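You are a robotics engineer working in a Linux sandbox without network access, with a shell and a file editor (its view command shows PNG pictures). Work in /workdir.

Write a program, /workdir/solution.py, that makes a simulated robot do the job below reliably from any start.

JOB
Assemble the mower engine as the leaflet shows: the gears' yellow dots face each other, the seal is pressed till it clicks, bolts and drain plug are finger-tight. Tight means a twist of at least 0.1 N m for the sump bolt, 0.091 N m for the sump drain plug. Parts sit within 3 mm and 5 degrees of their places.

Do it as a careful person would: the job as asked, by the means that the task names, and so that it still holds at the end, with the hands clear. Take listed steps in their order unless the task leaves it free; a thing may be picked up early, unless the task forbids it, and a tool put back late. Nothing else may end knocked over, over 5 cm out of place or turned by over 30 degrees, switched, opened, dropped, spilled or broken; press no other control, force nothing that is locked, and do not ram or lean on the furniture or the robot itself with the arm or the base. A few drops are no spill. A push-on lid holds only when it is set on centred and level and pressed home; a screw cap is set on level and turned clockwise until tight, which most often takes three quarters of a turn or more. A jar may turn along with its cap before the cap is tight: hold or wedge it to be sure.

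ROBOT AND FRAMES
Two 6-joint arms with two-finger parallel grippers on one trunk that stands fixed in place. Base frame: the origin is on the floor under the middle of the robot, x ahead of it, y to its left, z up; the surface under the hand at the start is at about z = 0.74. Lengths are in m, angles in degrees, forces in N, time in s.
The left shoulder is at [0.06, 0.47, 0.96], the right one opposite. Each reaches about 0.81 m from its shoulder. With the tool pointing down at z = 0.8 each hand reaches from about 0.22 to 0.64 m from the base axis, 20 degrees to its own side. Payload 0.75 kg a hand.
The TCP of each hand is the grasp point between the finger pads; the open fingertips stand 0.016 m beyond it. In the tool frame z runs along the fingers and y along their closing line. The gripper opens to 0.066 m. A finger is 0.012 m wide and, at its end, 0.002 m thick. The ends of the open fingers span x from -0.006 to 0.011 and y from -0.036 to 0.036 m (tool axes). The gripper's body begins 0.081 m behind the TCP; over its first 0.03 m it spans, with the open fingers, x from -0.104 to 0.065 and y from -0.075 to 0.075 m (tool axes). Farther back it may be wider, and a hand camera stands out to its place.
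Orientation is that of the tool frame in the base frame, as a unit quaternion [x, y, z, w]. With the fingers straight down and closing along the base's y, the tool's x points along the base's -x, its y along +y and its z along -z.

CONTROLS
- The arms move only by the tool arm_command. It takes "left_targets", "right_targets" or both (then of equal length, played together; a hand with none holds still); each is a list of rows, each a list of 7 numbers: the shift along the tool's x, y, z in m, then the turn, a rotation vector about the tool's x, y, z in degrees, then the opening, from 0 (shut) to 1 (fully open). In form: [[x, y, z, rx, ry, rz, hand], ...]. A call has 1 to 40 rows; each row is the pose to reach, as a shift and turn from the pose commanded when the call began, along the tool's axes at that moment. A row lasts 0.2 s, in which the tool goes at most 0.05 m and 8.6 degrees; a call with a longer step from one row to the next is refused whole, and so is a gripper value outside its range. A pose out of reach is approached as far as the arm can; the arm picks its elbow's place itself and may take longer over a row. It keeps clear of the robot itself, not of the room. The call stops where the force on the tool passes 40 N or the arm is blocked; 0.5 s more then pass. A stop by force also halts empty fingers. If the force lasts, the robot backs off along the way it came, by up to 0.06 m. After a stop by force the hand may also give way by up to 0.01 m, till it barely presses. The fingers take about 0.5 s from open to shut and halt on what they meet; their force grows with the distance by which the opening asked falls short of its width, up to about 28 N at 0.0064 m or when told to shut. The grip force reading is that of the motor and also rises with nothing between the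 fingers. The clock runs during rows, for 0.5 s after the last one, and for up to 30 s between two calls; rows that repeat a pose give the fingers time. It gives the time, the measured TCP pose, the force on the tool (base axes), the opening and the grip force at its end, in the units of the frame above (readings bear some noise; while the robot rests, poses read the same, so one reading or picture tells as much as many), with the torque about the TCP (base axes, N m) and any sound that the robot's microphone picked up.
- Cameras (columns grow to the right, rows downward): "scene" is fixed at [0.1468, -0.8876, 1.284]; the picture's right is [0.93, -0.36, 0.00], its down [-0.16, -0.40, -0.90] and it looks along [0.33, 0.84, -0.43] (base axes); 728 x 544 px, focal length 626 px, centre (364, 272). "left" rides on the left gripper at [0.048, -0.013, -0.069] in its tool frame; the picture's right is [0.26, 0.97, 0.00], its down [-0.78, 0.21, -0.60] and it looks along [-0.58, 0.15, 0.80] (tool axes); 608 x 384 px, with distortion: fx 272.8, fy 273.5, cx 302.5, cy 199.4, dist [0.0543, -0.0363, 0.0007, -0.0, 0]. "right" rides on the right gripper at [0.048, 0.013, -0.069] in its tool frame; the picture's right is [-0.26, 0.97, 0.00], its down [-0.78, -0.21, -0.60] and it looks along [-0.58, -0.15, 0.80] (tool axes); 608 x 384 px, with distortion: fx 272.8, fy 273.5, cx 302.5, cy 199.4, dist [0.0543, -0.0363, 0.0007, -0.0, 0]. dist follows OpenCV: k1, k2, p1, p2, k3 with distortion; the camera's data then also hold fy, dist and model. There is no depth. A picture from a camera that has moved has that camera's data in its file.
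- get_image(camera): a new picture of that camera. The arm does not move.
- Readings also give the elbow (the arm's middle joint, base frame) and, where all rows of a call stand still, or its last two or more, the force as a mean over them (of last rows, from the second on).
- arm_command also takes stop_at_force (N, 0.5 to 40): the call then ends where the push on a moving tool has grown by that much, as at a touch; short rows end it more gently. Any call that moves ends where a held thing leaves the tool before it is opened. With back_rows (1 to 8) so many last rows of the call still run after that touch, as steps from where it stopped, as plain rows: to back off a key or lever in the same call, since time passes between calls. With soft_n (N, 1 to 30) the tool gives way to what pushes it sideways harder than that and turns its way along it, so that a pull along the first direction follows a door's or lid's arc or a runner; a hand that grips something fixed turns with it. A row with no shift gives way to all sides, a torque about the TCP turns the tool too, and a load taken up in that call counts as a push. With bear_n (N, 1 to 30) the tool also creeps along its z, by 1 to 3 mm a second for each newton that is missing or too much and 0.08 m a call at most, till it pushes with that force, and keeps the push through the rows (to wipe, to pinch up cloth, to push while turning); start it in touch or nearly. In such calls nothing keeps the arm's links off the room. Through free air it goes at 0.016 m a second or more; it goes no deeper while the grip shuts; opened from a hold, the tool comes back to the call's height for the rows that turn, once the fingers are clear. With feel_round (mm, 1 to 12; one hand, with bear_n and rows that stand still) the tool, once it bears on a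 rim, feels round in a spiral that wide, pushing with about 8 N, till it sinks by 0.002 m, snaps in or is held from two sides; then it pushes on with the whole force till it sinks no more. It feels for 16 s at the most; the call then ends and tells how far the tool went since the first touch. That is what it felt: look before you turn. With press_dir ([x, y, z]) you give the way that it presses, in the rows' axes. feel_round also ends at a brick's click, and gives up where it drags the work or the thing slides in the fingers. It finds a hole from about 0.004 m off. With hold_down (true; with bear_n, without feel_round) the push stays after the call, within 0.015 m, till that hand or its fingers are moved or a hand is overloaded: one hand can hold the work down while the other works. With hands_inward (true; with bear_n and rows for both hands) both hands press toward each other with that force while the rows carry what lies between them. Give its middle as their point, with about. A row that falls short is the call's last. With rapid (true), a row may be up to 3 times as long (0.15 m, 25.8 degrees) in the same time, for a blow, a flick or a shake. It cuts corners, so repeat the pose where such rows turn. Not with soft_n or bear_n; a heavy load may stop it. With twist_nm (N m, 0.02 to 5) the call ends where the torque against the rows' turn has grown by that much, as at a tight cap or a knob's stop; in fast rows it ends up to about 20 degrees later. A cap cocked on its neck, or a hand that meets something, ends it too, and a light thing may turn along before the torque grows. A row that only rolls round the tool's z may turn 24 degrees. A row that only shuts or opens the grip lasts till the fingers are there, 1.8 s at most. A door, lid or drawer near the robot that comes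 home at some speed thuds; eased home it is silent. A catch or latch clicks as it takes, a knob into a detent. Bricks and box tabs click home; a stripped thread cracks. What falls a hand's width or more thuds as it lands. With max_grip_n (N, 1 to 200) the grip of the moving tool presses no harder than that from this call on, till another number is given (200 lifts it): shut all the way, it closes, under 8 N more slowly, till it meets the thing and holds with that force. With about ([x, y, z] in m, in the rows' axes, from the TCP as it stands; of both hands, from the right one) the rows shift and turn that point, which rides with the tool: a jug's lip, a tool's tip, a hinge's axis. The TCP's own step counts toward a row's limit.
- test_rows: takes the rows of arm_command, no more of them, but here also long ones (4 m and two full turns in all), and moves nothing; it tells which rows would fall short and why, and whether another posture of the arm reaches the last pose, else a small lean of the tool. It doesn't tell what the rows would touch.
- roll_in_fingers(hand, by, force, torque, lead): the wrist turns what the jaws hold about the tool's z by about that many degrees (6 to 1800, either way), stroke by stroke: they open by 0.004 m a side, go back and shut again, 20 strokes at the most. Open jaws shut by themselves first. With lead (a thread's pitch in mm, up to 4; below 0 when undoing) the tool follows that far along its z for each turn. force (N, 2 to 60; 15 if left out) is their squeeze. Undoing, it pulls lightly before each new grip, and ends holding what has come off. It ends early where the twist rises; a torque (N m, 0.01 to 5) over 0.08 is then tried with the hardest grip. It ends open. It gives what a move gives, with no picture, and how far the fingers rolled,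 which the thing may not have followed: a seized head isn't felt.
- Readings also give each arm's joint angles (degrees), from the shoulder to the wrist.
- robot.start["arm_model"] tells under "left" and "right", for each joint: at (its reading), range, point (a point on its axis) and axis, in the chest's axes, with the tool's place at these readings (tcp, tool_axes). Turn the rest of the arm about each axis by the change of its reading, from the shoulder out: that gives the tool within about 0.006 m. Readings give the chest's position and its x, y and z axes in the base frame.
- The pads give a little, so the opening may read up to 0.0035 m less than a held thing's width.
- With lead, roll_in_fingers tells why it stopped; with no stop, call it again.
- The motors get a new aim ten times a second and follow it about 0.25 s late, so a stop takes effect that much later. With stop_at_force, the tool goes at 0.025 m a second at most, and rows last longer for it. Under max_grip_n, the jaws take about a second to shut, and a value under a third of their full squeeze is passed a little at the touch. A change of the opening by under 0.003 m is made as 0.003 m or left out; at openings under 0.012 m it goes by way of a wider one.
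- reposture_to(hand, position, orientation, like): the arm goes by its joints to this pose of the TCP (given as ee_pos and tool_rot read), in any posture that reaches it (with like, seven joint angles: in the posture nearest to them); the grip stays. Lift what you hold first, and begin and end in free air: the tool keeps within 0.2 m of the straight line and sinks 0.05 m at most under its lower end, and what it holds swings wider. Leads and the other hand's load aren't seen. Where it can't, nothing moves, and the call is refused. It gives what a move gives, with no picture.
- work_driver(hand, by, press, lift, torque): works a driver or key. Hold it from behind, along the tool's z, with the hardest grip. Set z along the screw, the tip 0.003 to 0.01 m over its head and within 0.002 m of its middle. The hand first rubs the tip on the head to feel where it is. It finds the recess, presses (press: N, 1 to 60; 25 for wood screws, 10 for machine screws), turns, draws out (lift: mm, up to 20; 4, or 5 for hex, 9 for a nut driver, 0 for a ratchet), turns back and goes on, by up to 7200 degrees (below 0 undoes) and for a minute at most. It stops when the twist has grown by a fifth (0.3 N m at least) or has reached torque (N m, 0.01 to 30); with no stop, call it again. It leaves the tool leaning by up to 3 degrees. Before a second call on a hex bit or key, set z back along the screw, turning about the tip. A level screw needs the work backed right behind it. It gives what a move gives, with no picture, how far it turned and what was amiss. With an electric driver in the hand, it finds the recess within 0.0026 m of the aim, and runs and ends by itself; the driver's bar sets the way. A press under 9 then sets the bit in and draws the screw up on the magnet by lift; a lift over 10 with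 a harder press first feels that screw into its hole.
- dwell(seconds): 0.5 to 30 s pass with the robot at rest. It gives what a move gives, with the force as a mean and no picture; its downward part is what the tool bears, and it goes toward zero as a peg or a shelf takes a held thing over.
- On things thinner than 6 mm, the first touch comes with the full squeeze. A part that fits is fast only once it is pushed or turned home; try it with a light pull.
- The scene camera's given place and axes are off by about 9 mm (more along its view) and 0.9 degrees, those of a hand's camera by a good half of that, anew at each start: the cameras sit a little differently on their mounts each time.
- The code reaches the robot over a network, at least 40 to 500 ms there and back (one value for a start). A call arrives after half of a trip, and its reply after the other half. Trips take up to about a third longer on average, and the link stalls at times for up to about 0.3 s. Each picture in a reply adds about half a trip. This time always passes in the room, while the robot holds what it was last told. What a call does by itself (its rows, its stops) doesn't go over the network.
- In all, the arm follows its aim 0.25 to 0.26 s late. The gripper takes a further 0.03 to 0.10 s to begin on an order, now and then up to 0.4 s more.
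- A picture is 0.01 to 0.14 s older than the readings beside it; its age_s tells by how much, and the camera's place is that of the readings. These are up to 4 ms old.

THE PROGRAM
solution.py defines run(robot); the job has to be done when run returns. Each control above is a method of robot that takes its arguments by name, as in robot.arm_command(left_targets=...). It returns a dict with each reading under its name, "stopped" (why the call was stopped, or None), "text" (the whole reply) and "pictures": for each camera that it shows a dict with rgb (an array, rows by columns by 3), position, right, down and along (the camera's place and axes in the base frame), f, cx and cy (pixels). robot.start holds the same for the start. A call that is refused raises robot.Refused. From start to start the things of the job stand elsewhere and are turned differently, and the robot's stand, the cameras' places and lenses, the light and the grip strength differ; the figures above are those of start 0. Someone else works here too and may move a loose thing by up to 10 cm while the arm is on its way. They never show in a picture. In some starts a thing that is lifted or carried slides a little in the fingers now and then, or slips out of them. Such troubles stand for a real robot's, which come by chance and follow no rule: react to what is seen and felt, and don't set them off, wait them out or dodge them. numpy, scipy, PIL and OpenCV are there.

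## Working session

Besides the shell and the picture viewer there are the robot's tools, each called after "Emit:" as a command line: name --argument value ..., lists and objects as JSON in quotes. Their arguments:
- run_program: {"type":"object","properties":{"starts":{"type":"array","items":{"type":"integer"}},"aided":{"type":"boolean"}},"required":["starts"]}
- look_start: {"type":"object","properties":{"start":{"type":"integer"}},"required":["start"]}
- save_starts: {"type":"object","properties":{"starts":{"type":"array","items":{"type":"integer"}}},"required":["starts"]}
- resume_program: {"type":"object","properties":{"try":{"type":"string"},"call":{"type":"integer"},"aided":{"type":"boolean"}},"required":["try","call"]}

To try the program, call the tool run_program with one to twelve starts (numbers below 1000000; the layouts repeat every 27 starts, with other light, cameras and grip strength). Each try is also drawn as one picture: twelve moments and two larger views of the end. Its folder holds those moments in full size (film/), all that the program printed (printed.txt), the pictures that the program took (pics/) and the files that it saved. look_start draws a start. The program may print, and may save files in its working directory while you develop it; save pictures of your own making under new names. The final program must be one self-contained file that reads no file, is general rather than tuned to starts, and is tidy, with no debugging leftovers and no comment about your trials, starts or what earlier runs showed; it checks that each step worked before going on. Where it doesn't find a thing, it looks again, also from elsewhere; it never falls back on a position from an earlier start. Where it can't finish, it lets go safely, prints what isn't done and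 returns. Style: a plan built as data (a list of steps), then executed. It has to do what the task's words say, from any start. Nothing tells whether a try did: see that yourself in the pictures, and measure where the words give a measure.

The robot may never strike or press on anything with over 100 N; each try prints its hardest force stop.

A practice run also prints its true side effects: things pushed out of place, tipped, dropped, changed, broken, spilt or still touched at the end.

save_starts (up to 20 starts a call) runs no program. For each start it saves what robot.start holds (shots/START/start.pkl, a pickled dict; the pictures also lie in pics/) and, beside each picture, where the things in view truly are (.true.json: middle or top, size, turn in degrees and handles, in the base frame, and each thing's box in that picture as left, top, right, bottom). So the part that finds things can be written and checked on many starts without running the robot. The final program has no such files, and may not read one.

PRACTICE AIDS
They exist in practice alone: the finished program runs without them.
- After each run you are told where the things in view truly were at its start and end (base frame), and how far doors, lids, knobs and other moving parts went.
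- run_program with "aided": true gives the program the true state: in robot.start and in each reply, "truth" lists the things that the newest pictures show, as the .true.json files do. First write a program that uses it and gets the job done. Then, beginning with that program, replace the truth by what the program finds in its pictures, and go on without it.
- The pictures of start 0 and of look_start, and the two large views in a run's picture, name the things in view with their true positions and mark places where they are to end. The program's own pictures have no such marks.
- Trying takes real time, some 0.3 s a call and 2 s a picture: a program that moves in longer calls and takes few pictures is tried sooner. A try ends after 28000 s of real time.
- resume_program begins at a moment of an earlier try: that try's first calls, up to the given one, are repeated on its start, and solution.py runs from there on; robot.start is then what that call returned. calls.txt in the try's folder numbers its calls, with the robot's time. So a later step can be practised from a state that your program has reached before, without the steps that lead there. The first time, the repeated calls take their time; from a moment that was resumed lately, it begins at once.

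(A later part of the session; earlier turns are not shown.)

```bash
cd /workdir/dev/src; cat a_base.py c_arm.py d_survey.py
```

```text
"""Assembles the bottom end of a mower engine as its leaflet shows.

The robot first calibrates both arms on the grain of the bench and maps the parts by fitting
edge models to its hand cameras' pictures. Then it works through PLAN. Each part is looked at
again before it is taken, measured in the fingers, set in and checked on its seat.

Lengths are in metres and angles in radians, but for the shapes, which are drawn in millimetres.
Poses are 4 x 4 matrices in the robot's base frame.
"""
import copy
import functools
import itertools
from collections import Counter, namedtuple

import cv2
import numpy as np
from scipy.spatial.transform import Rotation

MM = 1e-3
DEG = np.pi / 180
BENCH = 0.74
UP = np.array([0.0, 0.0, 1.0])


class Trouble(Exception):
    """A step did not go as it should."""


# ---------------------------------------------------------------------------- geometry

def rot_x(a):
    c, s = np.cos(a), np.sin(a)
    return np.array([[1, 0, 0], [0, c, -s], [0, s, c]])


def rot_y(a):
    c, s = np.cos(a), np.sin(a)
    return np.array([[c, 0, s], [0, 1, 0], [-s, 0, c]])


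def rot_z(a):
    c, s = np.cos(a), np.sin(a)
    return np.array([[c, -s, 0], [s, c, 0], [0, 0, 1]])


def rot(vector):
    return cv2.Rodrigues(np.asarray(vector, float))[0]


def rotvec(matrix):
    return Rotation.from_matrix(matrix).as_rotvec()


def pose(position=(0, 0, 0), rotation=None):
    T = np.eye(4)
    T[:3, 3] = position
    if rotation is not None:
        T[:3, :3] = rotation
    return T


def inverse(T):
    return pose(-T[:3, :3].T @ T[:3, 3], T[:3, :3].T)


def carry(T, points):
    return np.asarray(points) @ T[:3, :3].T + T[:3, 3]


def shifted(T, by):
    return pose(T[:3, 3] + by, T[:3, :3])


def nudged(T, step):
    """T moved by step[:3] and turned about its own origin by step[3:], in base axes."""
    return pose(T[:3, 3] + step[:3], rot(step[3:]) @ T[:3, :3])


def turned(T, rotation, point):
    """T turned about a point."""
    return pose(point + rotation @ (T[:3, 3] - point), rotation @ T[:3, :3])


def gap(A, B):
    """The nudge that takes A to B."""
    return np.r_[B[:3, 3] - A[:3, 3], rotvec(B[:3, :3] @ A[:3, :3].T)]


def norm(v):
    return np.linalg.norm(v, axis=-1)


def unit(v):
    return v / np.maximum(norm(v), 1e-12)[..., None]


def wrap(a, period=2 * np.pi):
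    return (a + period / 2) % period - period / 2


def bearing(v):
    return np.arctan2(v[1], v[0])


def level(a):
    return np.array([np.cos(a), np.sin(a), 0.0])


def lean(T):
    return np.arccos(np.clip(T[2, 2], -1, 1))


def righting(axis, to=UP):
    """The smallest rotation that takes axis to another direction."""
    normal = np.cross(axis, to)
    return rot(unit(normal) * np.arctan2(norm(normal), axis @ to))


def tool_axes(heading, pitch=0.0):
    """Fingers down, the camera facing along heading, the tips swung that way by pitch."""
    return rot_z(heading) @ rot_y(-pitch) @ np.diag([-1.0, 1.0, -1.0])


# ---------------------------------------------------------------------------- kinematics

class Chain:
    """The six joints of one arm: waist, shoulder, elbow, forearm roll, wrist, tool roll."""

    UPPER, BEND, FORE, HAND = np.hypot(0.3, 0.06), np.arctan2(0.06, 0.3), 0.3, 0.1997
    FLANGE = np.array([[0.0, 0, 1], [0, 1, 0], [-1, 0, 0]])
    LOW = np.array([-170, -95, 22, -150, 9, -168]) * DEG
    HIGH = np.array([170, 70, 165, 150, 120, 168]) * DEG

    def __init__(self, side, shoulder):
        self.side, self.shoulder = side, shoulder

    def links(self, q, longer=(0.0, 0.0)):
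        """The tool's pose, and each joint's axis and a point on it."""
        s = self.side
        waist = rot_z(s * q[0])
        elbow = self.shoulder + (waist @ rot_y(q[1] + self.BEND))[:, 2] * (self.UPPER + longer[0])
        fore = waist @ rot_y(q[1] + q[2] - np.pi / 2)
        wrist = elbow + fore[:, 0] * (self.FORE + longer[1])
        rolled = fore @ rot_x(s * q[3])
        hand = rolled @ rot_y(q[4]) @ rot_x(s * q[5])
        axes = np.array([s * UP, waist[:, 1], waist[:, 1], s * fore[:, 0], rolled[:, 1], s * hand[:, 0]])
        points = np.array([self.shoulder, self.shoulder, elbow, wrist, wrist, wrist])
        return pose(wrist + hand[:, 0] * self.HAND, hand @ self.FLANGE), axes, points

    def forward(self, q):
        return self.links(q)[0]

    def jacobian(self, q, point=None):
        T, axes, points = self.links(q)
        return np.vstack([np.cross(axes, (T[:3, 3] if point is None else point) - points).T, axes.T])

    def weight(self, q, burden=0.0):
        """The torque on each joint of the arm's own weight, and of so many kilograms in its fingers."""
        T, axes, points = self.links(q)
        torque = np.zeros(6)
        for mass, centre, joints in ((0.8, (points[1] + points[2]) / 2, 2), (0.6, (points[2] + points[3]) / 2, 3),
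                                     (0.7, carry(T, [-0.01, 0, -0.12]), 6), (burden, carry(T, [0, 0, 0.01]), 6)):
            arm = centre - points
            torque[:joints] += (9.81 * mass * (axes[:, 1] * arm[:, 0] - axes[:, 0] * arm[:, 1]))[:joints]
        return torque

    def strain(self, q, T, burden):
        """The weight's torque on the shoulder, for stacks of joint angles with their poses."""
        elbow = self.UPPER * np.sin(q[..., 1] + self.BEND)
        wrist = elbow + self.FORE * np.sin(q[..., 1] + q[..., 2])
        offset = T[..., :2, 3] - self.shoulder[:2]
        tool = offset[..., 0] * np.cos(q[..., 0]) + offset[..., 1] * np.sin(self.side * q[..., 0])
        return 9.81 * (0.7 * elbow + 0.72 * wrist + (0.28 + burden) * tool)

    def backward(self, T):
        """The joint angles for a pose or a stack of poses, elbow up; not numbers out of reach."""
        w = T[..., :3, 3] - T[..., :3, 2] * self.HAND - self.shoulder
        d = np.where((norm(w) > 0.1) & (norm(w) < self.UPPER + self.FORE), norm(w), np.nan)
        heading = np.arctan2(w[..., 1], w[..., 0])
        at_shoulder = np.arccos((self.UPPER ** 2 + d * d - self.FORE ** 2) / (2 * self.UPPER * d))
        at_elbow = np.arccos((self.UPPER ** 2 + self.FORE ** 2 - d * d) / (2 * self.UPPER * self.FORE))
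        shoulder = np.arctan2(norm(w[..., :2]), w[..., 2]) - at_shoulder - self.BEND
        elbow = np.pi - at_elbow + self.BEND
        c, s, dip = np.cos(heading), np.sin(heading), shoulder + elbow - np.pi / 2
        fore = np.stack([c * np.cos(dip), s * np.cos(dip), -np.sin(dip), -s, c, 0 * c,
                         c * np.sin(dip), s * np.sin(dip), np.cos(dip)], -1).reshape(*d.shape, 3, 3)
        M = fore @ T[..., :3, :3] @ self.FLANGE.T
        return np.stack([self.side * heading, shoulder, elbow, self.side * np.arctan2(M[..., 1, 0], -M[..., 2, 0]),
                         np.arccos(np.clip(M[..., 0, 0], -1, 1)), self.side * np.arctan2(M[..., 0, 1], M[..., 0, 2])], -1)

    def leeway(self, q):
        """How far the joint nearest to the end of its range is from it."""
        return np.nan_to_num(np.minimum(q - self.LOW, self.HIGH - q).min(-1), nan=-1.0)

    def from_reply(self, reply, hand):
        """Joint angles that fit all of a reply's rounded readings best."""
        q = np.array(reply[hand + '_joint angles'])[[0, 1, 3, 4, 5, 6]] * DEG
        read = pose(reply[hand + '_ee_pos'], Rotation.from_quat(reply[hand + '_tool_rot']).as_matrix())
        T, _, points = self.links(q)
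        at_elbow = self.jacobian(q, points[2])[:3] * [1, 1, 0, 0, 0, 0]
        scale = np.repeat([1e4, 8e2], 3)
        A = np.vstack([self.jacobian(q) * scale[:, None], at_elbow * 1e4, np.eye(6) * 1.6e3])
        b = np.r_[gap(T, read) * scale, (reply[hand + '_elbow'] - points[2]) * 1e4, np.zeros(6)]
        return q + np.linalg.lstsq(A, b, rcond=None)[0]




# ---------------------------------------------------------------------------- arms

OPEN, SHOULDER = 66 * MM, np.eye(6)[1]
FINGER = np.array([(9.0, 0, 15.2), (-0.3, 0, 14.9), (-1.7, 0, 13.2), (8.8, 2.1, 14.2), (-1.2, 2.1, 13.6),
                   (-22.8, 5.9, -45.5), (20, 5, -40), (20.6, 27.7, -44.4), (-14, 24, -45),
                   (-26, 8, -60), (14, 8, -60), (15, 30, -60), (-18, 30, -60)]) * MM


def finger_corners(width):
    """The corners of the two fingers in the tool's frame."""
    return [(FINGER + [0, width / 2, 0]) * [1, side, 1] for side in (1, -1)]


def eased(count):
    return [t * t * (3 - 2 * t) for t in np.arange(1, count + 1) / count]


class Arm:
    """One arm with its camera. Its poses are true ones, by way of the calibrated errors."""

    # joint zeros, camera's place and turn, give under weight, base's place and lean, link lengths
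    SPREAD = np.r_[np.array([0.7, 0.7, 0.7, 4, 3, 2]) * DEG, [5 * MM] * 3, np.array([0.5, 0.5, 0.1]) * DEG,
                   np.array([0.1, 0.15, 0.1]) * DEG, [2 * MM] * 3, [0.3 * DEG] * 2, [1 * MM] * 2]
    # how far a joint trails its aim, how much it gives to a N m, and how its resting place scatters
    PLAY = np.array([0.15, 0.75, 0.38, 0.15, 0.17, 0.15]) * DEG
    GIVE = np.array([0, 0.195, 0.08, 0.5, 0.5, 0]) * DEG
    SPRING = np.array([1.3, 0.26, 0.14, 3, 0.8, 3]) * DEG
    SCATTER = np.array([0.06, 0.1, 0.11, 0.08, 0.13, 0.1]) * DEG
    # the torque (N m) against which the shoulder still rises freely
    STRENGTH = 9.35

    def __init__(self, robot, hand):
        self.robot, self.hand = robot, hand
        self.side = -1 if hand == 'left' else 1
        self.chain = Chain(self.side, np.array([0.06, -0.47 * self.side, 0.96]))
        self.errors, self.tips, self.wood, self.heard = np.zeros(len(self.SPREAD)), np.eye(4), None, ''
        self.read(robot.start)
        self.mount = inverse(self.chain.forward(self.q)) @ View(robot.start['pictures'][hand]).T
        self.aim, self.sure, self.opening, self.burden = self.q.copy(), False, OPEN, 0.0
        self.leads = np.array([-self.PLAY, self.PLAY])

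    def read(self, reply):
        self.q = self.chain.from_reply(reply, self.hand)
        self.width = reply[self.hand + '_gripper_width']
        self.force = np.array(reply[self.hand + '_contact_force'])
        self.heard += str(reply.get('heard') or '')
        return reply

    def hand_pose(self, q, e):
        bent = q + e[:6] + np.r_[0, e[12:14], 0, e[14], 0] * self.chain.weight(q)
        T = turned(self.chain.links(bent, e[20:22])[0], rot([e[18], e[19], 0]), self.chain.shoulder)
        return shifted(T, e[15:18])

    def camera_pose(self, q, errors=None):
        e = self.errors if errors is None else errors
        return self.hand_pose(q, e) @ nudged(self.mount, e[6:12])

    def tool_pose(self, q):
        return self.hand_pose(q, self.errors) @ self.tips

    @property
    def tool(self):
        return self.tool_pose(self.q)

    @property
    def strained(self):
        return self.chain.strain(self.q, self.tool, self.burden) > self.STRENGTH

    def joints_for(self, T):
        """The readings at which the tool truly has this pose; None out of reach."""
        q = self.rough_joints(T)
        if self.chain.leeway(q) < -5 * DEG:
            return None
        for _ in range(3):
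            q = q + np.linalg.solve(self.chain.jacobian(q + self.errors[:6]), gap(self.tool_pose(q), T))
        return q if self.chain.leeway(q) > 0 and norm(gap(self.tool_pose(q), T)) < 1e-4 else None

    def rough_joints(self, T):
        moved = T.copy()
        moved[..., :3, 3] -= self.errors[15:18] + T[..., :3, 2] * self.tips[2, 3]
        return self.chain.backward(moved) - self.errors[:6]

    def sag(self, q):
        """The joints give twice as much to a load as to the weight that their motors know of."""
        return -self.GIVE * self.chain.weight(q, 2 * self.burden)

    def rows_between(self, a, b):
        way = gap(self.chain.forward(a), self.chain.forward(b))
        rolls_only = np.abs(a - b)[:5].max() < 1e-9
        return max(norm(way[:3]) / 0.042, norm(way[3:]) / ((18 if rolls_only else 7.5) * DEG), np.abs(a - b).max() / (18 * DEG), 1e-6)

    def bridged(self, aims):
        """These aims, with more between those that are too far apart for one row."""
        return [q for a, b in zip([self.aim, *aims], aims) for q in np.linspace(a, b, int(self.rows_between(a, b) / 1.1) + 2)[1:]]

    def send(self, aims, opening=None, **options):
        """Plays joint aims as rows; says whether all of them ran."""
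        aims, opening = self.bridged(aims), self.opening if opening is None else opening
        for first in range(0, len(aims), 40):
            back = inverse(self.chain.forward(self.aim))
            steps = [back @ self.chain.forward(q) for q in aims[first:first + 40]]
            rows = [[*map(float, T[:3, 3]), *map(float, rotvec(T[:3, :3]) / DEG), float(np.clip(opening / OPEN, 0, 1))]
                    for T in steps]
            self.reply = self.read(self.robot.arm_command(**{self.hand + '_targets': rows}, **options))
            self.aim, self.opening = aims[first:first + 40][-1], opening
            trace(self)  #dev
            if self.reply['stopped'] or 'out of reach' in self.reply['text']:
                self.aim, self.sure = self.q + self.sag(self.q), False
                return False
        return True

    def resume(self):
        """Makes the commanded pose known again after a stop."""
        if not self.sure:
            self.aim = self.q + self.sag(self.q)
            T = self.chain.forward(self.aim)
            try:
                self.read(self.robot.reposture_to(hand=self.hand, position=T[:3, 3].tolist(),
                                                  orientation=Rotation.from_matrix(T[:3, :3]).as_quat().tolist()))
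                self.sure = True
            except self.robot.Refused:
                pass

    def follow(self, path, extra=0.0, free=True, **options):
        """Leads the joints through these readings, each by as much as its friction asks."""
        self.resume()
        steps = np.diff([self.q, *path], axis=0)
        travel = np.abs(steps).sum(0)
        lead, aims = self.leads.mean(0), []
        for q, step in zip(path, steps):
            lead = np.where((travel > 0.04 * DEG) & (step != 0), np.where(step > 0, self.leads[1], self.leads[0]), lead)
            aims.append(q + self.sag(q) + lead + extra)
        ran = self.send(aims, **options)
        if ran and free:
            short = np.clip(path[-1] - self.q, -0.5 * DEG, 0.5 * DEG) * (travel > 1.5 * DEG)
            self.leads += short * (0.15 * (self.leads == lead) + 0.1)
        return ran

    def paced(self, way, pace):
        """Rows along a close-set way of readings, with a gentle start and end."""
        rows = np.cumsum([0, *map(self.rows_between, way, way[1:])])
        count = int(rows[-1] / pace) + 4
        speeds = np.minimum(np.minimum(np.arange(count), np.arange(count)[::-1]) + 0.7, 3)
        return list(np.array([np.interp(np.cumsum(speeds) / speeds.sum() * rows[-1], rows, joint) for joint in np.transpose(way)]).T)

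    def ladder(self, q):
        """Readings from these straight up, or up by the shoulder where the arm cannot."""
        rungs = [q]
        while len(rungs) < 15:
            higher = self.joints_for(shifted(self.tool_pose(rungs[-1]), UP * 15 * MM))
            steady = higher is not None and np.abs(higher - rungs[-1]).max() < 12 * DEG and higher[2] > min(rungs[-1][2], 28 * DEG)
            rungs.append(higher if steady else rungs[-1] - SHOULDER * 1.5 * DEG)
        return rungs

    def lift(self, rise):
        self.resume()
        self.follow(self.paced(self.ladder(self.q)[:int(rise / (15 * MM) + 1.8)], 0.25))

    def readings(self, poses):
        path = [self.joints_for(T) for T in poses]
        if any(q is None for q in path):
            raise Trouble('the %s arm does not reach' % self.hand)
        return path

    def glide(self, T, speed=0.06, free=True):
        """Goes in a straight line to this pose."""
        self.resume()
        start = self.tool
        way = gap(start, T)
        rows = int(max(norm(way[:3]), norm(way[3:]) * 0.2) / speed / 0.2) + 2
        return self.follow(self.readings([nudged(start, way * t) for t in eased(rows)]), free=free)

    def settle(self, T, point, slack, patience):
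        """Trims the pose till it is within slack of T, as seen at a point, by the joints that do it best.

        The rows of slack weigh a nudge. As the joints come to rest by chance, the slack grows with the tries.
        """
        in_tool, extra = carry(inverse(T), point), np.zeros(6)
        for attempt in range(4 * patience):
            here = self.tool @ pose(in_tool)
            miss = slack @ gap(here, T @ pose(in_tool))
            if norm(miss) < 1 + (attempt / patience) ** 2:
                return
            J = slack @ self.chain.jacobian(self.q + self.errors[:6], here[:3, 3])
            options, stiff = [], self.chain.strain(self.q, here, self.burden) > self.STRENGTH + 0.4
            for chosen in np.array(list(itertools.product((0, 1), repeat=6)))[1:]:
                A = J * chosen
                step = np.linalg.solve(A.T @ A + np.eye(6) / (10 * DEG) ** 2, A.T @ miss)
                if step[1] >= 0 or not stiff:
                    options.append((norm(miss - A @ step) ** 2 + ((A * self.SCATTER) ** 2).sum(), step))
            goal = self.q + min(options, key=lambda option: option[0])[1]
            if not self.follow([goal], extra):
                break
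            extra = 0.8 * extra + 0.35 * np.clip(goal - self.q, -0.4 * DEG, 0.4 * DEG)
        raise Trouble('the %s arm is held up' % self.hand)

    def arc(self, q, point):
        """The nudge of a point of the tool, and the joints' turn, as the shoulder alone lifts it by a metre."""
        nudge = self.chain.jacobian(q + self.errors[:6], point)[:, 1]
        return nudge / nudge[2], SHOULDER / nudge[2]

    def poise(self, T, point, slack, height=3 * MM):
        """Settles just above a pose, on the arc along which the shoulder alone takes a point of the tool down to it."""
        q, = self.readings([T])
        nudge, turn = self.arc(q, point)
        above, upward = self.tool_pose(q + turn * height), np.eye(6)[2]
        self.glide(above, 0.03)
        self.settle(above, point + nudge[:3] * height, slack @ (np.eye(6) - np.outer(nudge - upward, upward)), 10)

    def dip(self, depth):
        """Goes down by the shoulder alone, which strays least."""
        turn = self.arc(self.q, self.tool[:3, 3])[1]
        self.follow([self.q - turn * depth * t for t in eased(6)], free=False)

    def bear(self, T, force, rows=4):
        """Leans on what the tool touches at this pose with a straight force."""
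        self.resume()
        q, = self.readings([T])
        torque = self.chain.jacobian(q + self.errors[:6])[:3].T @ force
        aim = q + self.sag(q) + self.SPRING * torque + self.PLAY * np.tanh(self.SPRING * torque / self.PLAY)
        return self.send([self.aim + (aim - self.aim) * t for t in eased(rows)] + [aim])

    def shove(self, T, most):
        """Leans on what lies under the tool, harder whenever it sinks no more, till the tool is down at this pose."""
        for force in np.linspace(8, most, max(int((most - 3.5) // 4.5) + 1, 0)):
            before = np.inf
            while 0 < (height := self.tool[2, 3] - T[2, 3]) < before - 0.5 * MM:
                ran, before = self.bear(shifted(T, UP * height), -UP * force), height
                note('bear', force, gap(T, self.tool) / SCALE, self.force)  #dev
                if not ran:
                    return

    def relax(self):
        self.bear(self.tool, np.zeros(3), 3)

    def haul(self, T):
        """Lifts a heavy load to the height of this pose and draws it in till the shoulder has strength to spare.

        Far out the shoulder only creeps, so the elbow does the lifting.
        """
        across = np.cross(UP, unit((T[:3, 3] - self.chain.shoulder) * [1, 1, 0]))
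        kept, free = np.vstack([np.r_[across, 0, 0, 0], np.eye(6)[2:]]), [0, 2, 3, 4, 5]
        for _ in range(250):
            below = T[2, 3] - self.tool[2, 3]
            if not self.strained and below < 12 * MM:
                return
            for rise in (30 * MM, 10 * MM, 0, -10 * MM):
                q, goal = self.q.copy(), shifted(T, UP * min(rise - below, 0))
                for _ in range(3):
                    q[free] += np.linalg.solve((kept @ self.chain.jacobian(q))[:, free], kept @ gap(self.tool_pose(q), goal))
                if self.chain.leeway(q) > -3 * DEG:
                    break
            aim = q + self.sag(q) - SHOULDER * 2.3 * DEG
            if not self.send([self.aim + (aim - self.aim) * t for t in eased(6)] + [aim] * 24):
                break
            note('haul', self.q / DEG, self.tool[2, 3] - T[2, 3], float(self.chain.strain(self.q, self.tool, self.burden)))  #dev
        raise Trouble('the %s arm cannot lift its load' % self.hand)

    def grip(self, opening):
        self.send([self.aim] * 3, opening)

    def pinch(self, width):
        """Shuts the fingers softly. Once they are on their way it asks for a little more, or the motor would add a jolt."""
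        self.grip(width + 4 * MM)
        self.opening = width + 0.6 * MM
        rows = [[0, 0, 0, 0, 0, 0.2, width / OPEN]] + [[0] * 6 + [self.opening / OPEN]] * 3
        self.reply = self.read(self.robot.arm_command(**{self.hand + '_targets': rows}))
        self.sure = self.sure and not self.reply['stopped']

    def roll(self, angle, opening, **options):
        """Sets the fingers, then rolls them clockwise; says whether they got all the way."""
        return self.send([self.aim] * 2 + [self.aim + np.eye(6)[5] * self.side * angle], opening, **options)

    def look(self):
        view = View(self.robot.get_image(camera=self.hand)['pictures'][self.hand])
        seen = self.chain.backward(view.T @ inverse(self.mount))
        if np.abs(seen - self.q).max() > 0.06 * DEG:
            self.q = seen
        view.arm, view.q, view.width = self, self.q.copy(), self.width
        return self.place(view)

    def place(self, view):
        view.tool, view.T = self.tool_pose(view.q), self.camera_pose(view.q)
        view.hide([carry(view.tool, corners) for corners in finger_corners(view.width)])
        return view


# ---------------------------------------------------------------------------- survey

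# Where the right hand looks from (x, y, z, heading, pitch); the left one mirrors it.
SURVEY = [(0.31, -0.48, 0.97, -160, -35), (0.58, -0.60, 0.99, -170, -35), (0.56, -0.34, 1.00, -60, -15),
          (0.37, 0.00, 0.94, -80, -20), (0.32, -0.29, 0.93, -60, -35), (0.31, -0.17, 0.95, 10, -25),
          (0.57, -0.18, 0.99, 60, 20), (0.60, -0.55, 0.99, 90, -15), (0.60, -0.46, 0.99, 130, -15),
          (0.51, -0.61, 0.98, 110, -15), (0.32, -0.59, 0.93, 30, -35), (0.31, -0.49, 0.94, 90, -35),
          (0.58, -0.30, 0.97, 180, -35), (0.57, -0.11, 0.95, 180, -35), (0.59, -0.16, 0.99, 170, -35),
          (0.50, -0.01, 0.95, 180, -35), (0.43, -0.03, 0.97, 170, -35)]
PARK = (0.33, -0.52, 1.03, 0, 0)


def station(arm, x, y, z, heading, pitch):
    return arm.chain.backward(pose([x, y * arm.side, z], tool_axes(heading * arm.side * DEG, pitch * DEG)))
```

```bash
cd /workdir/dev/src; cat f_fit.py g_find.py
```

```text
# ---------------------------------------------------------------------------- fitting shapes to pictures

class Thing:
    def __init__(self, kind, T, score=0.0):
        self.kind, self.shape, self.T, self.score = kind, SHAPES[kind], T, score

    def at(self, T):
        return Thing(self.kind, T)

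    def points(self, count=300):
        return carry(self.T, self.shape.cloud[::(len(self.shape.cloud) // count) | 1])

    def holds(self, points):
        return self.shape.holds(carry(inverse(self.T), points) / MM)

    def surrounds(self, point):
        """Whether a point lies in the middle of a small thing, be it in its bore."""
        half = np.maximum((self.shape.high - self.shape.low) * [0.35, 0.35, 0.5], [7 * MM, 7 * MM, 0])
        return self.radius < 70 * MM and (np.abs((point - self.middle) @ self.T[:3, :3]) < half).all()

    @property
    def middle(self):
        return carry(self.T, (self.shape.low + self.shape.high) / 2)

    @property
    def radius(self):
        return norm(self.shape.high - self.shape.low) / 2

    def blocks(self, points, eye):
        back = inverse(self.T)
        return self.shape.blocks(carry(back, points), carry(back, eye))


def visible(points, view, others):
    seen = view.sees(view.project(points), 4) & ((points - view.eye) @ view.T[:3, 2] > 0.02)
    if seen.any():
        middle = points[seen].mean(0)
        way, spread = middle - view.eye, norm(points[seen] - middle).max()
        for other in others:
            nearest = view.eye + way * np.clip((other.middle - view.eye) @ way / (way @ way), 0, 1)
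            if seen.any() and norm(nearest - other.middle) < other.radius + spread:
                seen[seen] = ~other.blocks(points[seen] + 1.2 * MM * unit(view.eye - points[seen]), view.eye)
    return seen


class Sighting:
    """The edges of a thing that one picture should show, and the picture's contrast around them.

    The gasket has the same edges as the rim that it lies on, so only its colour counts.
    """

    BLEND = np.array([[0.33, 0.4, 0.27], [0.8, -0.8, 0], [0.3, 0.3, -0.6]], np.float32)
    GREENNESS = np.array([[-0.6, 1, -0.4]] * 3, np.float32) * 0.7

    def __init__(self, thing, view, others, reach):
        edges, blend = (thing.shape.silhouette, self.GREENNESS) if thing.kind == 'gasket' else (thing.shape.outline, self.BLEND)
        points, along = edges(carry(inverse(thing.T), view.eye))
        seen = visible(carry(thing.T, points), view, others)
        self.view, self.points, self.along, self.count = view, points[seen], along[seen], seen.sum()
        self.pixel = (thing.middle - view.eye) @ view.T[:3, 2] / view.focal[0]
        if self.count:
            uv, pad = view.project(carry(thing.T, self.points)), min(reach / abs(self.pixel), 150) + 8
            self.corner = np.maximum(uv.min(0) - pad, 0).astype(int)
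            right, bottom = (uv.max(0) + pad).astype(int)
            self.image = np.sqrt(view.rgb[self.corner[1]:bottom, self.corner[0]:right] + np.float32(6)) @ blend.T

    def lay(self, T):
        """The edges' pixels, their normals, and how the pixels follow a nudge of the thing."""
        points = carry(T, self.points)
        uv = self.view.project(points)
        slope = np.stack([self.view.project(points + 1e-5 * e) - uv for e in np.eye(3)], -1) * 1e5
        along = unit(np.einsum('nij,nj->ni', slope, self.along @ T[:3, :3].T))
        follow = np.concatenate([slope, np.cross((points - T[:3, 3])[:, None], slope)], 2)
        return uv - self.corner, along[:, ::-1] * [1, -1], follow

    def blur(self, sigma):
        smooth = cv2.GaussianBlur(self.image, (0, 0), sigma)
        du, dv = (cv2.Sobel(smooth, cv2.CV_32F, 1 - k, k, scale=np.hypot(sigma, 1) / 8) for k in (0, 1))
        self.tensor = np.stack([(du * du).sum(2), (du * dv).sum(2), (dv * dv).sum(2)], -1)

    def answer(self, uv, normal):
        """From 0 to 1, how well the picture shows an edge with this normal at each pixel."""
        a, b, c = np.moveaxis(sample(self.tensor, uv), -1, 0)
        across = np.maximum(a * normal[..., 0] ** 2 + 2 * b * normal[..., 0] * normal[..., 1] + c * normal[..., 1] ** 2, 0)
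        return across / (across + 4 * np.maximum(a + c - across, 0) + 0.04)

    def nearest_edges(self, uv, normal, reach):
        """How far along its normal each edge lies from one in the picture, and how clear that one is."""
        steps = np.arange(-reach - 1.5, reach + 1.6, 0.5)
        line = uv[:, None] + normal[:, None] * steps[:, None]
        profile = sum(sample(self.image, line + normal[:, None, ::-1] * [k, -k]) for k in (-0.8, 0, 0.8)) / 3
        strength, steps = norm(profile[:, 3:] - profile[:, :-3]), steps[:-3] + 0.75
        left, here, right = strength[:, :-2], strength[:, 1:-1], strength[:, 2:]
        clear = here ** 2 / (here ** 2 + 0.25) * (here >= left) * (here >= right)
        best = np.arange(len(uv)), (clear * np.sqrt(here) * np.exp(-(steps[1:-1] / reach) ** 2 * 1.5)).argmax(1)
        between = (right - left)[best] / np.maximum((2 * here - left - right)[best], 1e-6) / 4
        return steps[1:-1][best[1]] + np.clip(between, -0.25, 0.25), clear[best]


def sightings(thing, views, others=(), reach=4 * MM, most=6):
    """The pictures that show a thing best."""
    def merit(view):
        return unit(view.eye - thing.middle)[2] - 4 * norm(view.eye - thing.middle)

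    found, others = [], [o for o in others if o is not thing]
    for view in sorted(views, key=merit, reverse=True):
        if len(found) < most and visible(thing.points(24), view, ()).any():
            sighting = Sighting(thing, view, others, reach)
            found += [sighting] if sighting.count > 7 else []
    return found


def search(poses, sights, steps=np.zeros((1, 6)), grain=0.0):
    """Of these poses with each of these nudges, the one whose edges fall best on those in the pictures, and its score."""
    total, count = np.zeros((len(poses), len(steps))), 1e-9
    for s in sights:
        s.blur(max(0.6, 0.6 * grain / s.pixel))
        for scores, T in zip(total, poses):
            uv, normal, follow = (a[::1 + s.count // 150] for a in s.lay(T))
            scores += s.answer(uv + (follow @ steps.T).transpose(2, 0, 1), normal).mean(1) * min(s.count, 60)
        count += min(s.count, 60)
    i, j = np.unravel_index(total.argmax(), total.shape)
    return nudged(poses[i], steps[j]), total[i, j] / count


def refine(T, sights, freedom, reaches=(3, 2, 1.5, 1.5)):
    """Draws a pose onto the pictures' edges. The rows of freedom are the nudges that are likely."""
    start, amount = T, np.zeros(len(freedom))
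    for reach in reaches:
        rows, misses, weights = [np.zeros((0, len(freedom)))], [[]], [[]]
        for s in sights:
            uv, normal, follow = s.lay(T)
            miss, clear = s.nearest_edges(uv, normal, reach)
            rows.append(np.einsum('ni,nij->nj', normal, follow) @ freedom.T)
            misses.append(miss)
            weights.append(clear * min(1.0, (60 / s.count) ** 0.5))
        J, miss, clear = np.vstack(rows), np.concatenate(misses), np.concatenate(weights)
        step = np.zeros(len(freedom))
        for _ in range(4):
            w = 2 * clear / (1 + ((miss - J @ step) / (0.35 * reach)) ** 2) ** 1.5
            step = np.linalg.solve((J.T * w) @ J + np.eye(len(step)), (J.T * w) @ miss - amount)
        amount += step
        T = nudged(start, amount @ freedom)
    return T


def freedom(shift=(0, 0, 0), turn=(0, 0, 0), axes=np.eye(3), lever=(0, 0, 0)):
    """Likely shifts (mm) and turns (degrees) along and about these axes, which meet a lever short of the origin."""
    rows = np.kron(np.eye(2), axes.T) * np.r_[np.multiply(shift, MM), np.multiply(turn, DEG)][:, None]
    rows[:, :3] += np.cross(rows[:, 3:], lever)
    return rows[rows.any(1)]


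def lattice(reach, grain, rises=(0,)):
    """Level shifts within reach, at each of these rises."""
    steps = np.arange(-round(reach / grain), round(reach / grain) + 1) * grain
    return np.array([(x, y, z, 0, 0, 0) for x in steps for y in steps for z in rises if np.hypot(x, y) <= reach * 1.1])


class Fingertips:
    """The edges of the open fingers that stand out in their own camera's pictures."""

    def __init__(self, view):
        ends = np.array([corners[[[0, 1], [2, 5], [3, 7]]] for corners in finger_corners(view.width)]).reshape(-1, 2, 3)
        along = np.repeat(ends[:, 1] - ends[:, 0], 20, 0)
        self.edges = np.repeat(ends[:, 0], 20, 0) + along * np.tile(np.linspace(0.05, 0.8, 20), 6)[:, None], unit(along)
        self.kind, self.T, self.middle, self.shape = 'fingers', view.tool, view.tool[:3, 3], self

    def outline(self, eye):
        return self.edges


def find_fingertips(arm, views):
    """Places the fingers in front of their camera; they are what stays sharp in the mean of its pictures."""
    own = [v for v in views if v.arm is arm]
    mean = copy.copy(own[-1])
    mean.rgb, mean.hidden = sum(v.rgb.astype(np.float32) for v in own) / len(own), None
    sights = [Sighting(Fingertips(mean), mean, (), 6 * MM)]
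    T, _ = search([mean.tool], sights, lattice(3.5 * MM, 0.5 * MM, np.arange(-3, 3.1, 0.5) * MM), 0.5 * MM)
    T = refine(T, sights, freedom((2, 2, 2), (0, 0, 0.1), T[:3, :3]))
    arm.tips = arm.tips @ inverse(mean.tool) @ T
    for v in own:
        arm.place(v)


# ---------------------------------------------------------------------------- finding things

# Chromas against that of the bench, and how widely each strays.
GREY, BLUE, GREEN = (-0.24, -0.25, 0.13), (-0.85, -0.72, 0.4), (-0.7, 0.12, 0.3)
YELLOW, RED, WOODEN = (-0.05, 0.52, 0.2), (0.3, -0.2, 0.3), (-0.03, 0.08, 0.2)

# How a kind looks: its colour, how many times it repeats in a turn (0: round), the leans (degrees)
# at which it comes to rest, the score of its edges when it fits, and the radius (mm) of its dot.
Looks = namedtuple('Looks', 'colour repeats leans score dot', defaults=(0,))
LOOKS = {
    'crankcase': Looks(GREY, 1, (0,), 0.78), 'leaflet': Looks(GREY, 1, (0,), 0.7), 'cover': Looks(GREY, 1, (0,), 0.78),
    'gasket': Looks(GREEN, 1, (0,), 0.85), 'camshaft': Looks(GREY, 1, (0, 49.5, 126), 0.55, 34),
    'pulley': Looks(YELLOW, 0, (0,), 0.79), 'bearing': Looks(RED, 0, (0,), 0.85), 'washer': Looks(YELLOW, 0, (0,), 0.88),
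    'sleeve': Looks(BLUE, 0, (0, 90), 0.8), 'timing gear': Looks(GREY, 1, (0,), 0.55, 16.6), 'seal': Looks(GREY, 0, (0,), 0.86),
    'governor gear': Looks(GREY, 2, (0,), 0.45), 'plug': Looks(YELLOW, 6, (0, 104, 55), 0.58),
    'rack': Looks(WOODEN, 1, (0,), 0.85), 'gasket stand': Looks(WOODEN, 2, (0,), 0.75), 'washer stand': Looks(WOODEN, 2, (0,), 0.65),
    'bolt': Looks(GREY, 6, (82,), 0.58), 'dowel': Looks(GREY, 0, (0, 90), 0.65),
}
FIXTURES = ('crankcase', 'leaflet', 'rack', 'gasket stand', 'washer stand')
KEYED, THREADED, BROAD = ('timing gear', 'camshaft', 'gasket', 'cover'), ('bolt', 'plug'), ('gasket', 'cover')
SLIM = ('sleeve', 'dowel', 'bolt', 'plug')
EVERYTHING = [*LOOKS, 'bolt', 'bolt', 'bolt', 'dowel']
NEXT_TEETH = np.arange(-8, 9) * DEG


def feet(kind):
    """The points of a part that have to find their holes or pins."""
    return np.c_[DOWELS_AT, [0, 0]] * MM if kind in BROAD else np.zeros((1, 3))


def likeness(tint, colour):
    return np.exp(-((tint[..., 0] - colour[0]) ** 2 + (tint[..., 1] - colour[1]) ** 2) / (2 * colour[2] ** 2))


def set_on_bench(thing):
    """The thing, turned as it is, resting on the bench with its middle over the origin."""
    return thing.at(shifted(thing.T, [*-thing.middle[:2], BENCH - thing.points(3000)[:, 2].min()]))


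class Plan:
    """The bench from above, layer by layer: the level edges and the colours that the pictures agree on."""

    def __init__(self, views, corner, size):
        self.views, self.corner, self.shape = views, np.array(corner), np.round(np.divide(size, 2 * MM)).astype(int) * 2
        self.layers, self.open = {}, np.ones(self.shape, np.float32)

    def cells(self, points):
        return np.round((points[..., :2] - self.corner) / MM).astype(np.int32)

    def bench(self):
        """The corners of the bench's top."""
        wood = (cv2.blur(self.layer(0)[..., 2], (9, 9)) > -0.07) & np.any(self.layer(0) != 0, -1)
        _, patches, sizes, _ = cv2.connectedComponentsWithStats(cv2.morphologyEx(np.uint8(wood), cv2.MORPH_OPEN, np.ones((31, 31))))
        areas = np.r_[0, sizes[1:, cv2.CC_STAT_AREA]]
        cells = np.argwhere((areas > areas.max() / 5)[patches])
        return self.corner + cv2.boxPoints(cv2.minAreaRect(cells.astype(np.float32))) * MM

    def restrict(self, outline, inside):
        """From now on looks only well inside a convex outline, or well outside it."""
        mask = cv2.fillConvexPoly(np.zeros(self.shape, np.uint8), cv2.convexHull(self.cells(outline)[:, ::-1].copy()), 1)
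        self.open *= mask if inside else 1 - cv2.dilate(mask, np.ones((7, 7)))

    def layer(self, height, cell=1):
        """Edges as vectors of twice their angle, and tints, at this many millimetres."""
        if (height, cell) not in self.layers:
            self.layers[height, cell] = self.gather(height) if cell == 1 else \
                cv2.GaussianBlur(self.layer(height), (0, 0), 1.2)[::cell, ::cell] * np.float32([2, 2, 1, 1])
        return self.layers[height, cell]

    def gather(self, height):
        total = np.zeros((*self.shape, 5), np.float32)
        for view in self.views:
            over = view.eye[2] - BENCH - height * MM
            first, last = (np.clip((view.eye[:2] + k * over - self.corner) / MM, 0, self.shape).astype(int) for k in (-1.3, 1.3))
            if (last - first).min() < 8:
                continue
            corner = self.corner + first * MM
            top, valid = view.plan_view(corner, last - first, MM, BENCH + height * MM)
            smooth = cv2.GaussianBlur(np.sqrt(top + np.float32(6)) @ Sighting.BLEND.T, (0, 0), 0.7)
            dx, dy = (cv2.Sobel(smooth, cv2.CV_32F, k, 1 - k, scale=1 / 8) for k in (0, 1))
            xx, xy, yy = (np.einsum('ijk,ijk->ij', a, b) for a, b in ((dx, dx), (dx, dy), (dy, dy)))
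            x, y = (((corner[k] - view.eye[k] + np.arange((last - first)[k]) * MM) / over) ** 2 for k in (0, 1))
            weight = (valid / (1 + x[:, None] + y) ** 3 / over ** 2).astype(np.float32)
            share = weight / (xx + yy + 0.1)
            total[first[0]:last[0], first[1]:last[1]] += np.dstack(
                [(yy - xx) * share, -2 * xy * share, view.tint(top)[..., :2] * weight[..., None], weight])
        return total[..., :4] / (total[..., 4:] + 0.1)

    def match(self, thing, cell):
        """How well a thing's edges and colour fit with it over each cell instead of over the origin."""
        half = int(thing.radius / MM / cell) + 8

        def stamp(points, values):
            kernel = np.zeros((2 * half + 1,) * 2, np.float32)
            np.add.at(kernel, tuple(np.round(points[:, :2] / MM / cell).astype(int).T + half), values)
            return kernel

        def layer_of(points):
            return int(np.median(points[:, 2] - BENCH) / MM / 4 + 0.5) * 4

        points, along = thing.shape.outline(carry(inverse(thing.T), thing.middle + UP))
        points, along = carry(thing.T, points), along @ thing.T[:3, :3].T
        height = layer_of(points)
        near = np.abs(points[:, 2] - BENCH - height * MM) < 6 * MM
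        layer, angle = self.layer(height, cell), 2 * bearing(along[near].T)
        body = thing.points(20000)
        inside = (stamp(body[np.abs(body[:, 2] - BENCH - height * MM) < 10 * MM], 1) > 0).astype(np.float32)
        whole = (stamp(body, 1) > 0).astype(np.float32)
        around = cv2.dilate(whole, np.ones((3, 3)), iterations=5) - cv2.dilate(whole, np.ones((3, 3)))
        colour = LOOKS[thing.kind].colour
        terms = [(likeness(layer[..., 2:], colour) * (colour is not WOODEN), inside / inside.sum() - 0.8 * around / around.sum()),
                 (layer[..., 0], stamp(points[near], np.cos(angle) / len(angle))),
                 (layer[..., 1], stamp(points[near], np.sin(angle) / len(angle)))]
        mask = self.open[::cell, ::cell]
        return mask * sum(cv2.filter2D(image * mask, -1, kernel, borderType=cv2.BORDER_CONSTANT) for image, kernel in terms)

    def guesses(self, kind, tilt, known):
        """The likeliest poses of a kind at one lean, apart from where known things are."""
        looks, size = LOOKS[kind], Thing(kind, pose()).radius
        cell = 2 if size > 30 * MM else 1
        whole = 2 * np.pi / (1 if tilt else looks.repeats) if tilt or (looks.repeats and not looks.dot and size > 20 * MM) else 1e-3
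        trials = [set_on_bench(Thing(kind, pose(rotation=rot_z(turn) @ rot_y(tilt))))
                  for turn in np.arange(0, whole, np.clip(4 * MM / size, 2.5 * DEG, 15 * DEG))]
        best, which = -1.0, 0
        for i, trial in enumerate(trials):
            score = self.match(trial, cell)
            best, which = np.maximum(best, score), np.where(score > best, i, which)
        peaks = np.argwhere((best == cv2.dilate(best, np.ones((13, 13)))) & (best > 0.1))
        for peak in peaks[np.argsort(-best[tuple(peaks.T)])]:
            trial, place = trials[which[tuple(peak)]], self.corner + peak * cell * MM
            if overlap(trial.at(shifted(trial.T, [*place, 0 if kind in FIXTURES else 14 * MM])), known) < 0.3:
                yield trial.at(shifted(trial.T, [*place, 0]))


def overlap(thing, others):
    """The share of a thing that lies in others."""
    points = thing.points(150)
    inside = np.zeros(len(points), bool)
    for other in others:
        if other is not thing and norm(other.middle - thing.middle) < other.radius + thing.radius:
            inside |= other.holds(points)
    return inside.mean()


def tints(points, sights, others):
    """The mean tint at each of these points, and which of them are seen."""
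    total, count = np.zeros((len(points), 3)), np.zeros(len(points))
    for s in sights:
        seen = visible(points, s.view, others)
        total[seen] += s.view.tint(sample(s.view.rgb, s.view.project(points[seen])))
        count += seen
    return total / np.maximum(count, 1)[:, None], count > 0


def spun(T, angle):
    return T @ pose(rotation=rot_z(angle))


def face_dot(thing, sights, others):
    """Turns a gear's pose so that its dot lies on the yellow one."""
    turns = np.arange(0, 360, 2) * DEG
    ring = np.c_[circle(LOOKS[thing.kind].dot * MM, count=180), np.full(180, thing.shape.faces[:, 2].min() + MM)]
    tint, seen = tints(carry(thing.T, ring), sights, others)
    yellow = np.clip(tint[:, 1] - np.median(tint[seen, 1]) - 0.15, 0, None) * seen if seen.any() else 0 * turns
    peak = turns[(yellow + np.roll(yellow, 1) + np.roll(yellow, -1)).argmax()]
    near = wrap(turns - peak)
    weight = yellow * (np.abs(near) < 4.5 / LOOKS[thing.kind].dot)
    return spun(thing.T, peak + (weight @ near) / (weight.sum() + 1e-9)), yellow.max() > 0.1


def rate(thing, sights, others):
    """About 1 for a thing whose edges and colour the pictures show."""
    looks = LOOKS[thing.kind]
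    body = thing.shape.faces if lean(thing.T) < 0.3 else thing.shape.cloud[::len(thing.shape.cloud) // 150 | 1]
    tint, seen = tints(carry(thing.T, body) + 0.5 * MM * UP, sights, [o for o in others if o is not thing])
    colour = likeness(tint[seen], looks.colour).mean() if seen.any() else 0.0
    thing.parts = search([thing.T], sights)[1], colour  #dev
    return search([thing.T], sights)[1] / looks.score * min(1.0, 0.3 + colour / (0.7 if looks.colour is not RED else 0.5))


def fit(thing, views, others, reach=4 * MM, rises=(0,), respin=True):
    """The thing where the pictures show it, within reach of where it is thought to be."""
    looks, fitted = LOOKS[thing.kind], thing.at(thing.T)
    others = [o for o in others if o is not thing]
    lying, grain = lean(thing.T) > 20 * DEG, max(MM, reach / 5)
    sights = sightings(fitted, views, others, reach + max(rises) + thing.radius / 5)
    if not sights:
        return fitted
    poses = [fitted.T]
    if lying or (looks.repeats and not looks.dot and thing.radius > 20 * MM):
        poses = [turned(fitted.T, rot_z(k * grain / thing.radius), thing.middle) for k in range(-3, 4)]
    if respin and looks.dot:
        poses = [spun(T, k * 0.6 / looks.dot) for T in poses for k in range(-3, 5)][::3 if lying else 2]
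    fitted.T, _ = search(poses, sights, lattice(reach, grain, rises), grain)
    dotted = True
    for _ in range(2):
        if respin and looks.dot:
            fitted.T, dotted = face_dot(fitted, sights, others)
        elif respin and looks.repeats > 1 and looks.colour is not WOODEN:
            turns = np.arange(0, 360 / looks.repeats, 12) * DEG
            fitted.T, _ = search([spun(fitted.T, turn) for turn in turns], sights, lattice(MM, MM))
        sights = sightings(fitted, views, others)
        if looks.dot:
            fitted.T, _ = search([spun(fitted.T, turn) for turn in NEXT_TEETH], sights, lattice(0.5 * MM, 0.5 * MM))
        raised = len(sights) > 1 and (lying or fitted.T[2, 3] > BENCH + MM)
        likely = freedom((2, 2, 1.5 if raised else 0.2), (2, 2, 3) if raised else (0, 0, 3 * bool(looks.repeats)))
        if lying and looks.repeats:
            likely = np.vstack([likely, np.r_[0, 0, 0, fitted.T[:3, 2] * 4 * DEG]])
        fitted.T = refine(fitted.T, sights, likely)
    fitted.score = rate(fitted, sights, others) * (1.0 if dotted else 0.7)
    return fitted


def perches(gasket):
    """The poses of the gasket on its seat, and with either eye or both on top of a dowel."""
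    yield gasket.T
    first, second = carry(gasket.T, feet(gasket.kind))
    for (one, other), roll in itertools.product(np.array([(11, 0), (0, 11), (11, 11)]) * MM, np.arange(-8, 9, 4) * DEG):
        along = unit(second - first + UP * (other - one))
        yield shifted(turned(gasket.T, rot(along * roll) @ righting(unit(second - first), along), first), UP * one)


def fit_on_axis(thing, views, others, highest):
    """The thing where the pictures show it: in its place, or up to so much above it."""
    if thing.kind == 'gasket':
        poses, turns = perches(thing), np.arange(-3, 4) * DEG
        steps, grain, likely = lattice(6 * MM, 1.5 * MM), 2 * MM, freedom((3, 3, 3), (3, 3, 2))
    else:
        poses = [shifted(thing.T, UP * rise) for rise in np.arange(0, highest + 3 * MM, 6 * MM)]
        turns = NEXT_TEETH if thing.kind in KEYED else np.arange(0, 60 if thing.kind in THREADED else 1, 10) * DEG
        steps, grain = lattice(0.5 * MM, 0.5 * MM, np.arange(-3, 4) * MM), MM
        likely = freedom((0.4, 0.4, 2), (0.2, 0.2, 2 * bool(LOOKS[thing.kind].repeats)))
    fits = []
    for T in poses:
        seen = thing.at(T)
        sights = sightings(seen, views, others, 12 * MM)
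        seen.T = refine(search([spun(T, turn) for turn in turns], sights, steps, grain)[0], sights, likely)
        seen.score = rate(seen, sightings(seen, views, others), others) - 0.04 * bool(fits)
        fits.append(seen)
    return max(fits, key=lambda seen: seen.score)


def find(plan, kind, count, known):
    """The best fitting things of a kind, best first, that do not lie in known things or in each other."""
    size = Thing(kind, pose()).radius
    fits, found = [], []
    for tilt in LOOKS[kind].leans:
        for guess in itertools.islice(plan.guesses(kind, tilt * DEG, known), count + (3 if size > 80 * MM else 7)):
            thing = fit(guess, plan.views, known)
            if kind not in FIXTURES and (thing.score < 0.93 or overlap(thing, known) > 0.1):
                fits.append(fit(guess, plan.views, known, rises=np.arange(0, 25, 2) * MM))
                fits[-1].score *= 0.95
            fits.append(thing)
            found = []
            for thing in sorted(fits, key=lambda t: -t.score):
                if overlap(thing, known + found) < 0.3 and not any(other.surrounds(thing.middle) for other in known + found):
                    found.append(thing)
            if sum(thing.score > 0.85 for thing in found) >= count:
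                return found
    return found


def stand_under(gasket):
    return Thing('gasket stand', pose([*carry(gasket.T, [3 * MM, -25 * MM, 0])[:2], BENCH], rot_z(bearing(gasket.T[:, 0]))))


def find_all(views, kinds, known, bench=None, corner=(0.2, -0.7), size=(0.72, 1.4)):
    """Things of these kinds beside the known ones, and the bench's outline."""
    plan, found = Plan(views, corner, size), []
    bench = plan.bench() if bench is None else bench
    plan.restrict(bench + unit(bench - bench.mean(0)) * 12 * MM, inside=True)
    for kind in sorted(set(kinds), key=list(LOOKS).index):
        for leaflet in (thing for thing in known + found if thing.kind == 'leaflet'):
            plan.restrict(leaflet.points(20000), inside=False)
        count = list(kinds).count(kind)
        if kind == 'gasket stand':
            fits = [fit(stand_under(thing), views, known + found) for thing in found if thing.kind == 'gasket']
        else:
            fits = find(plan, kind, count, known + found)
        report(kind, count, fits)  #dev
        found += [thing for thing in fits[:count] if thing.score > (0.65 if kind in FIXTURES else 0.55)]
    return found, bench
```

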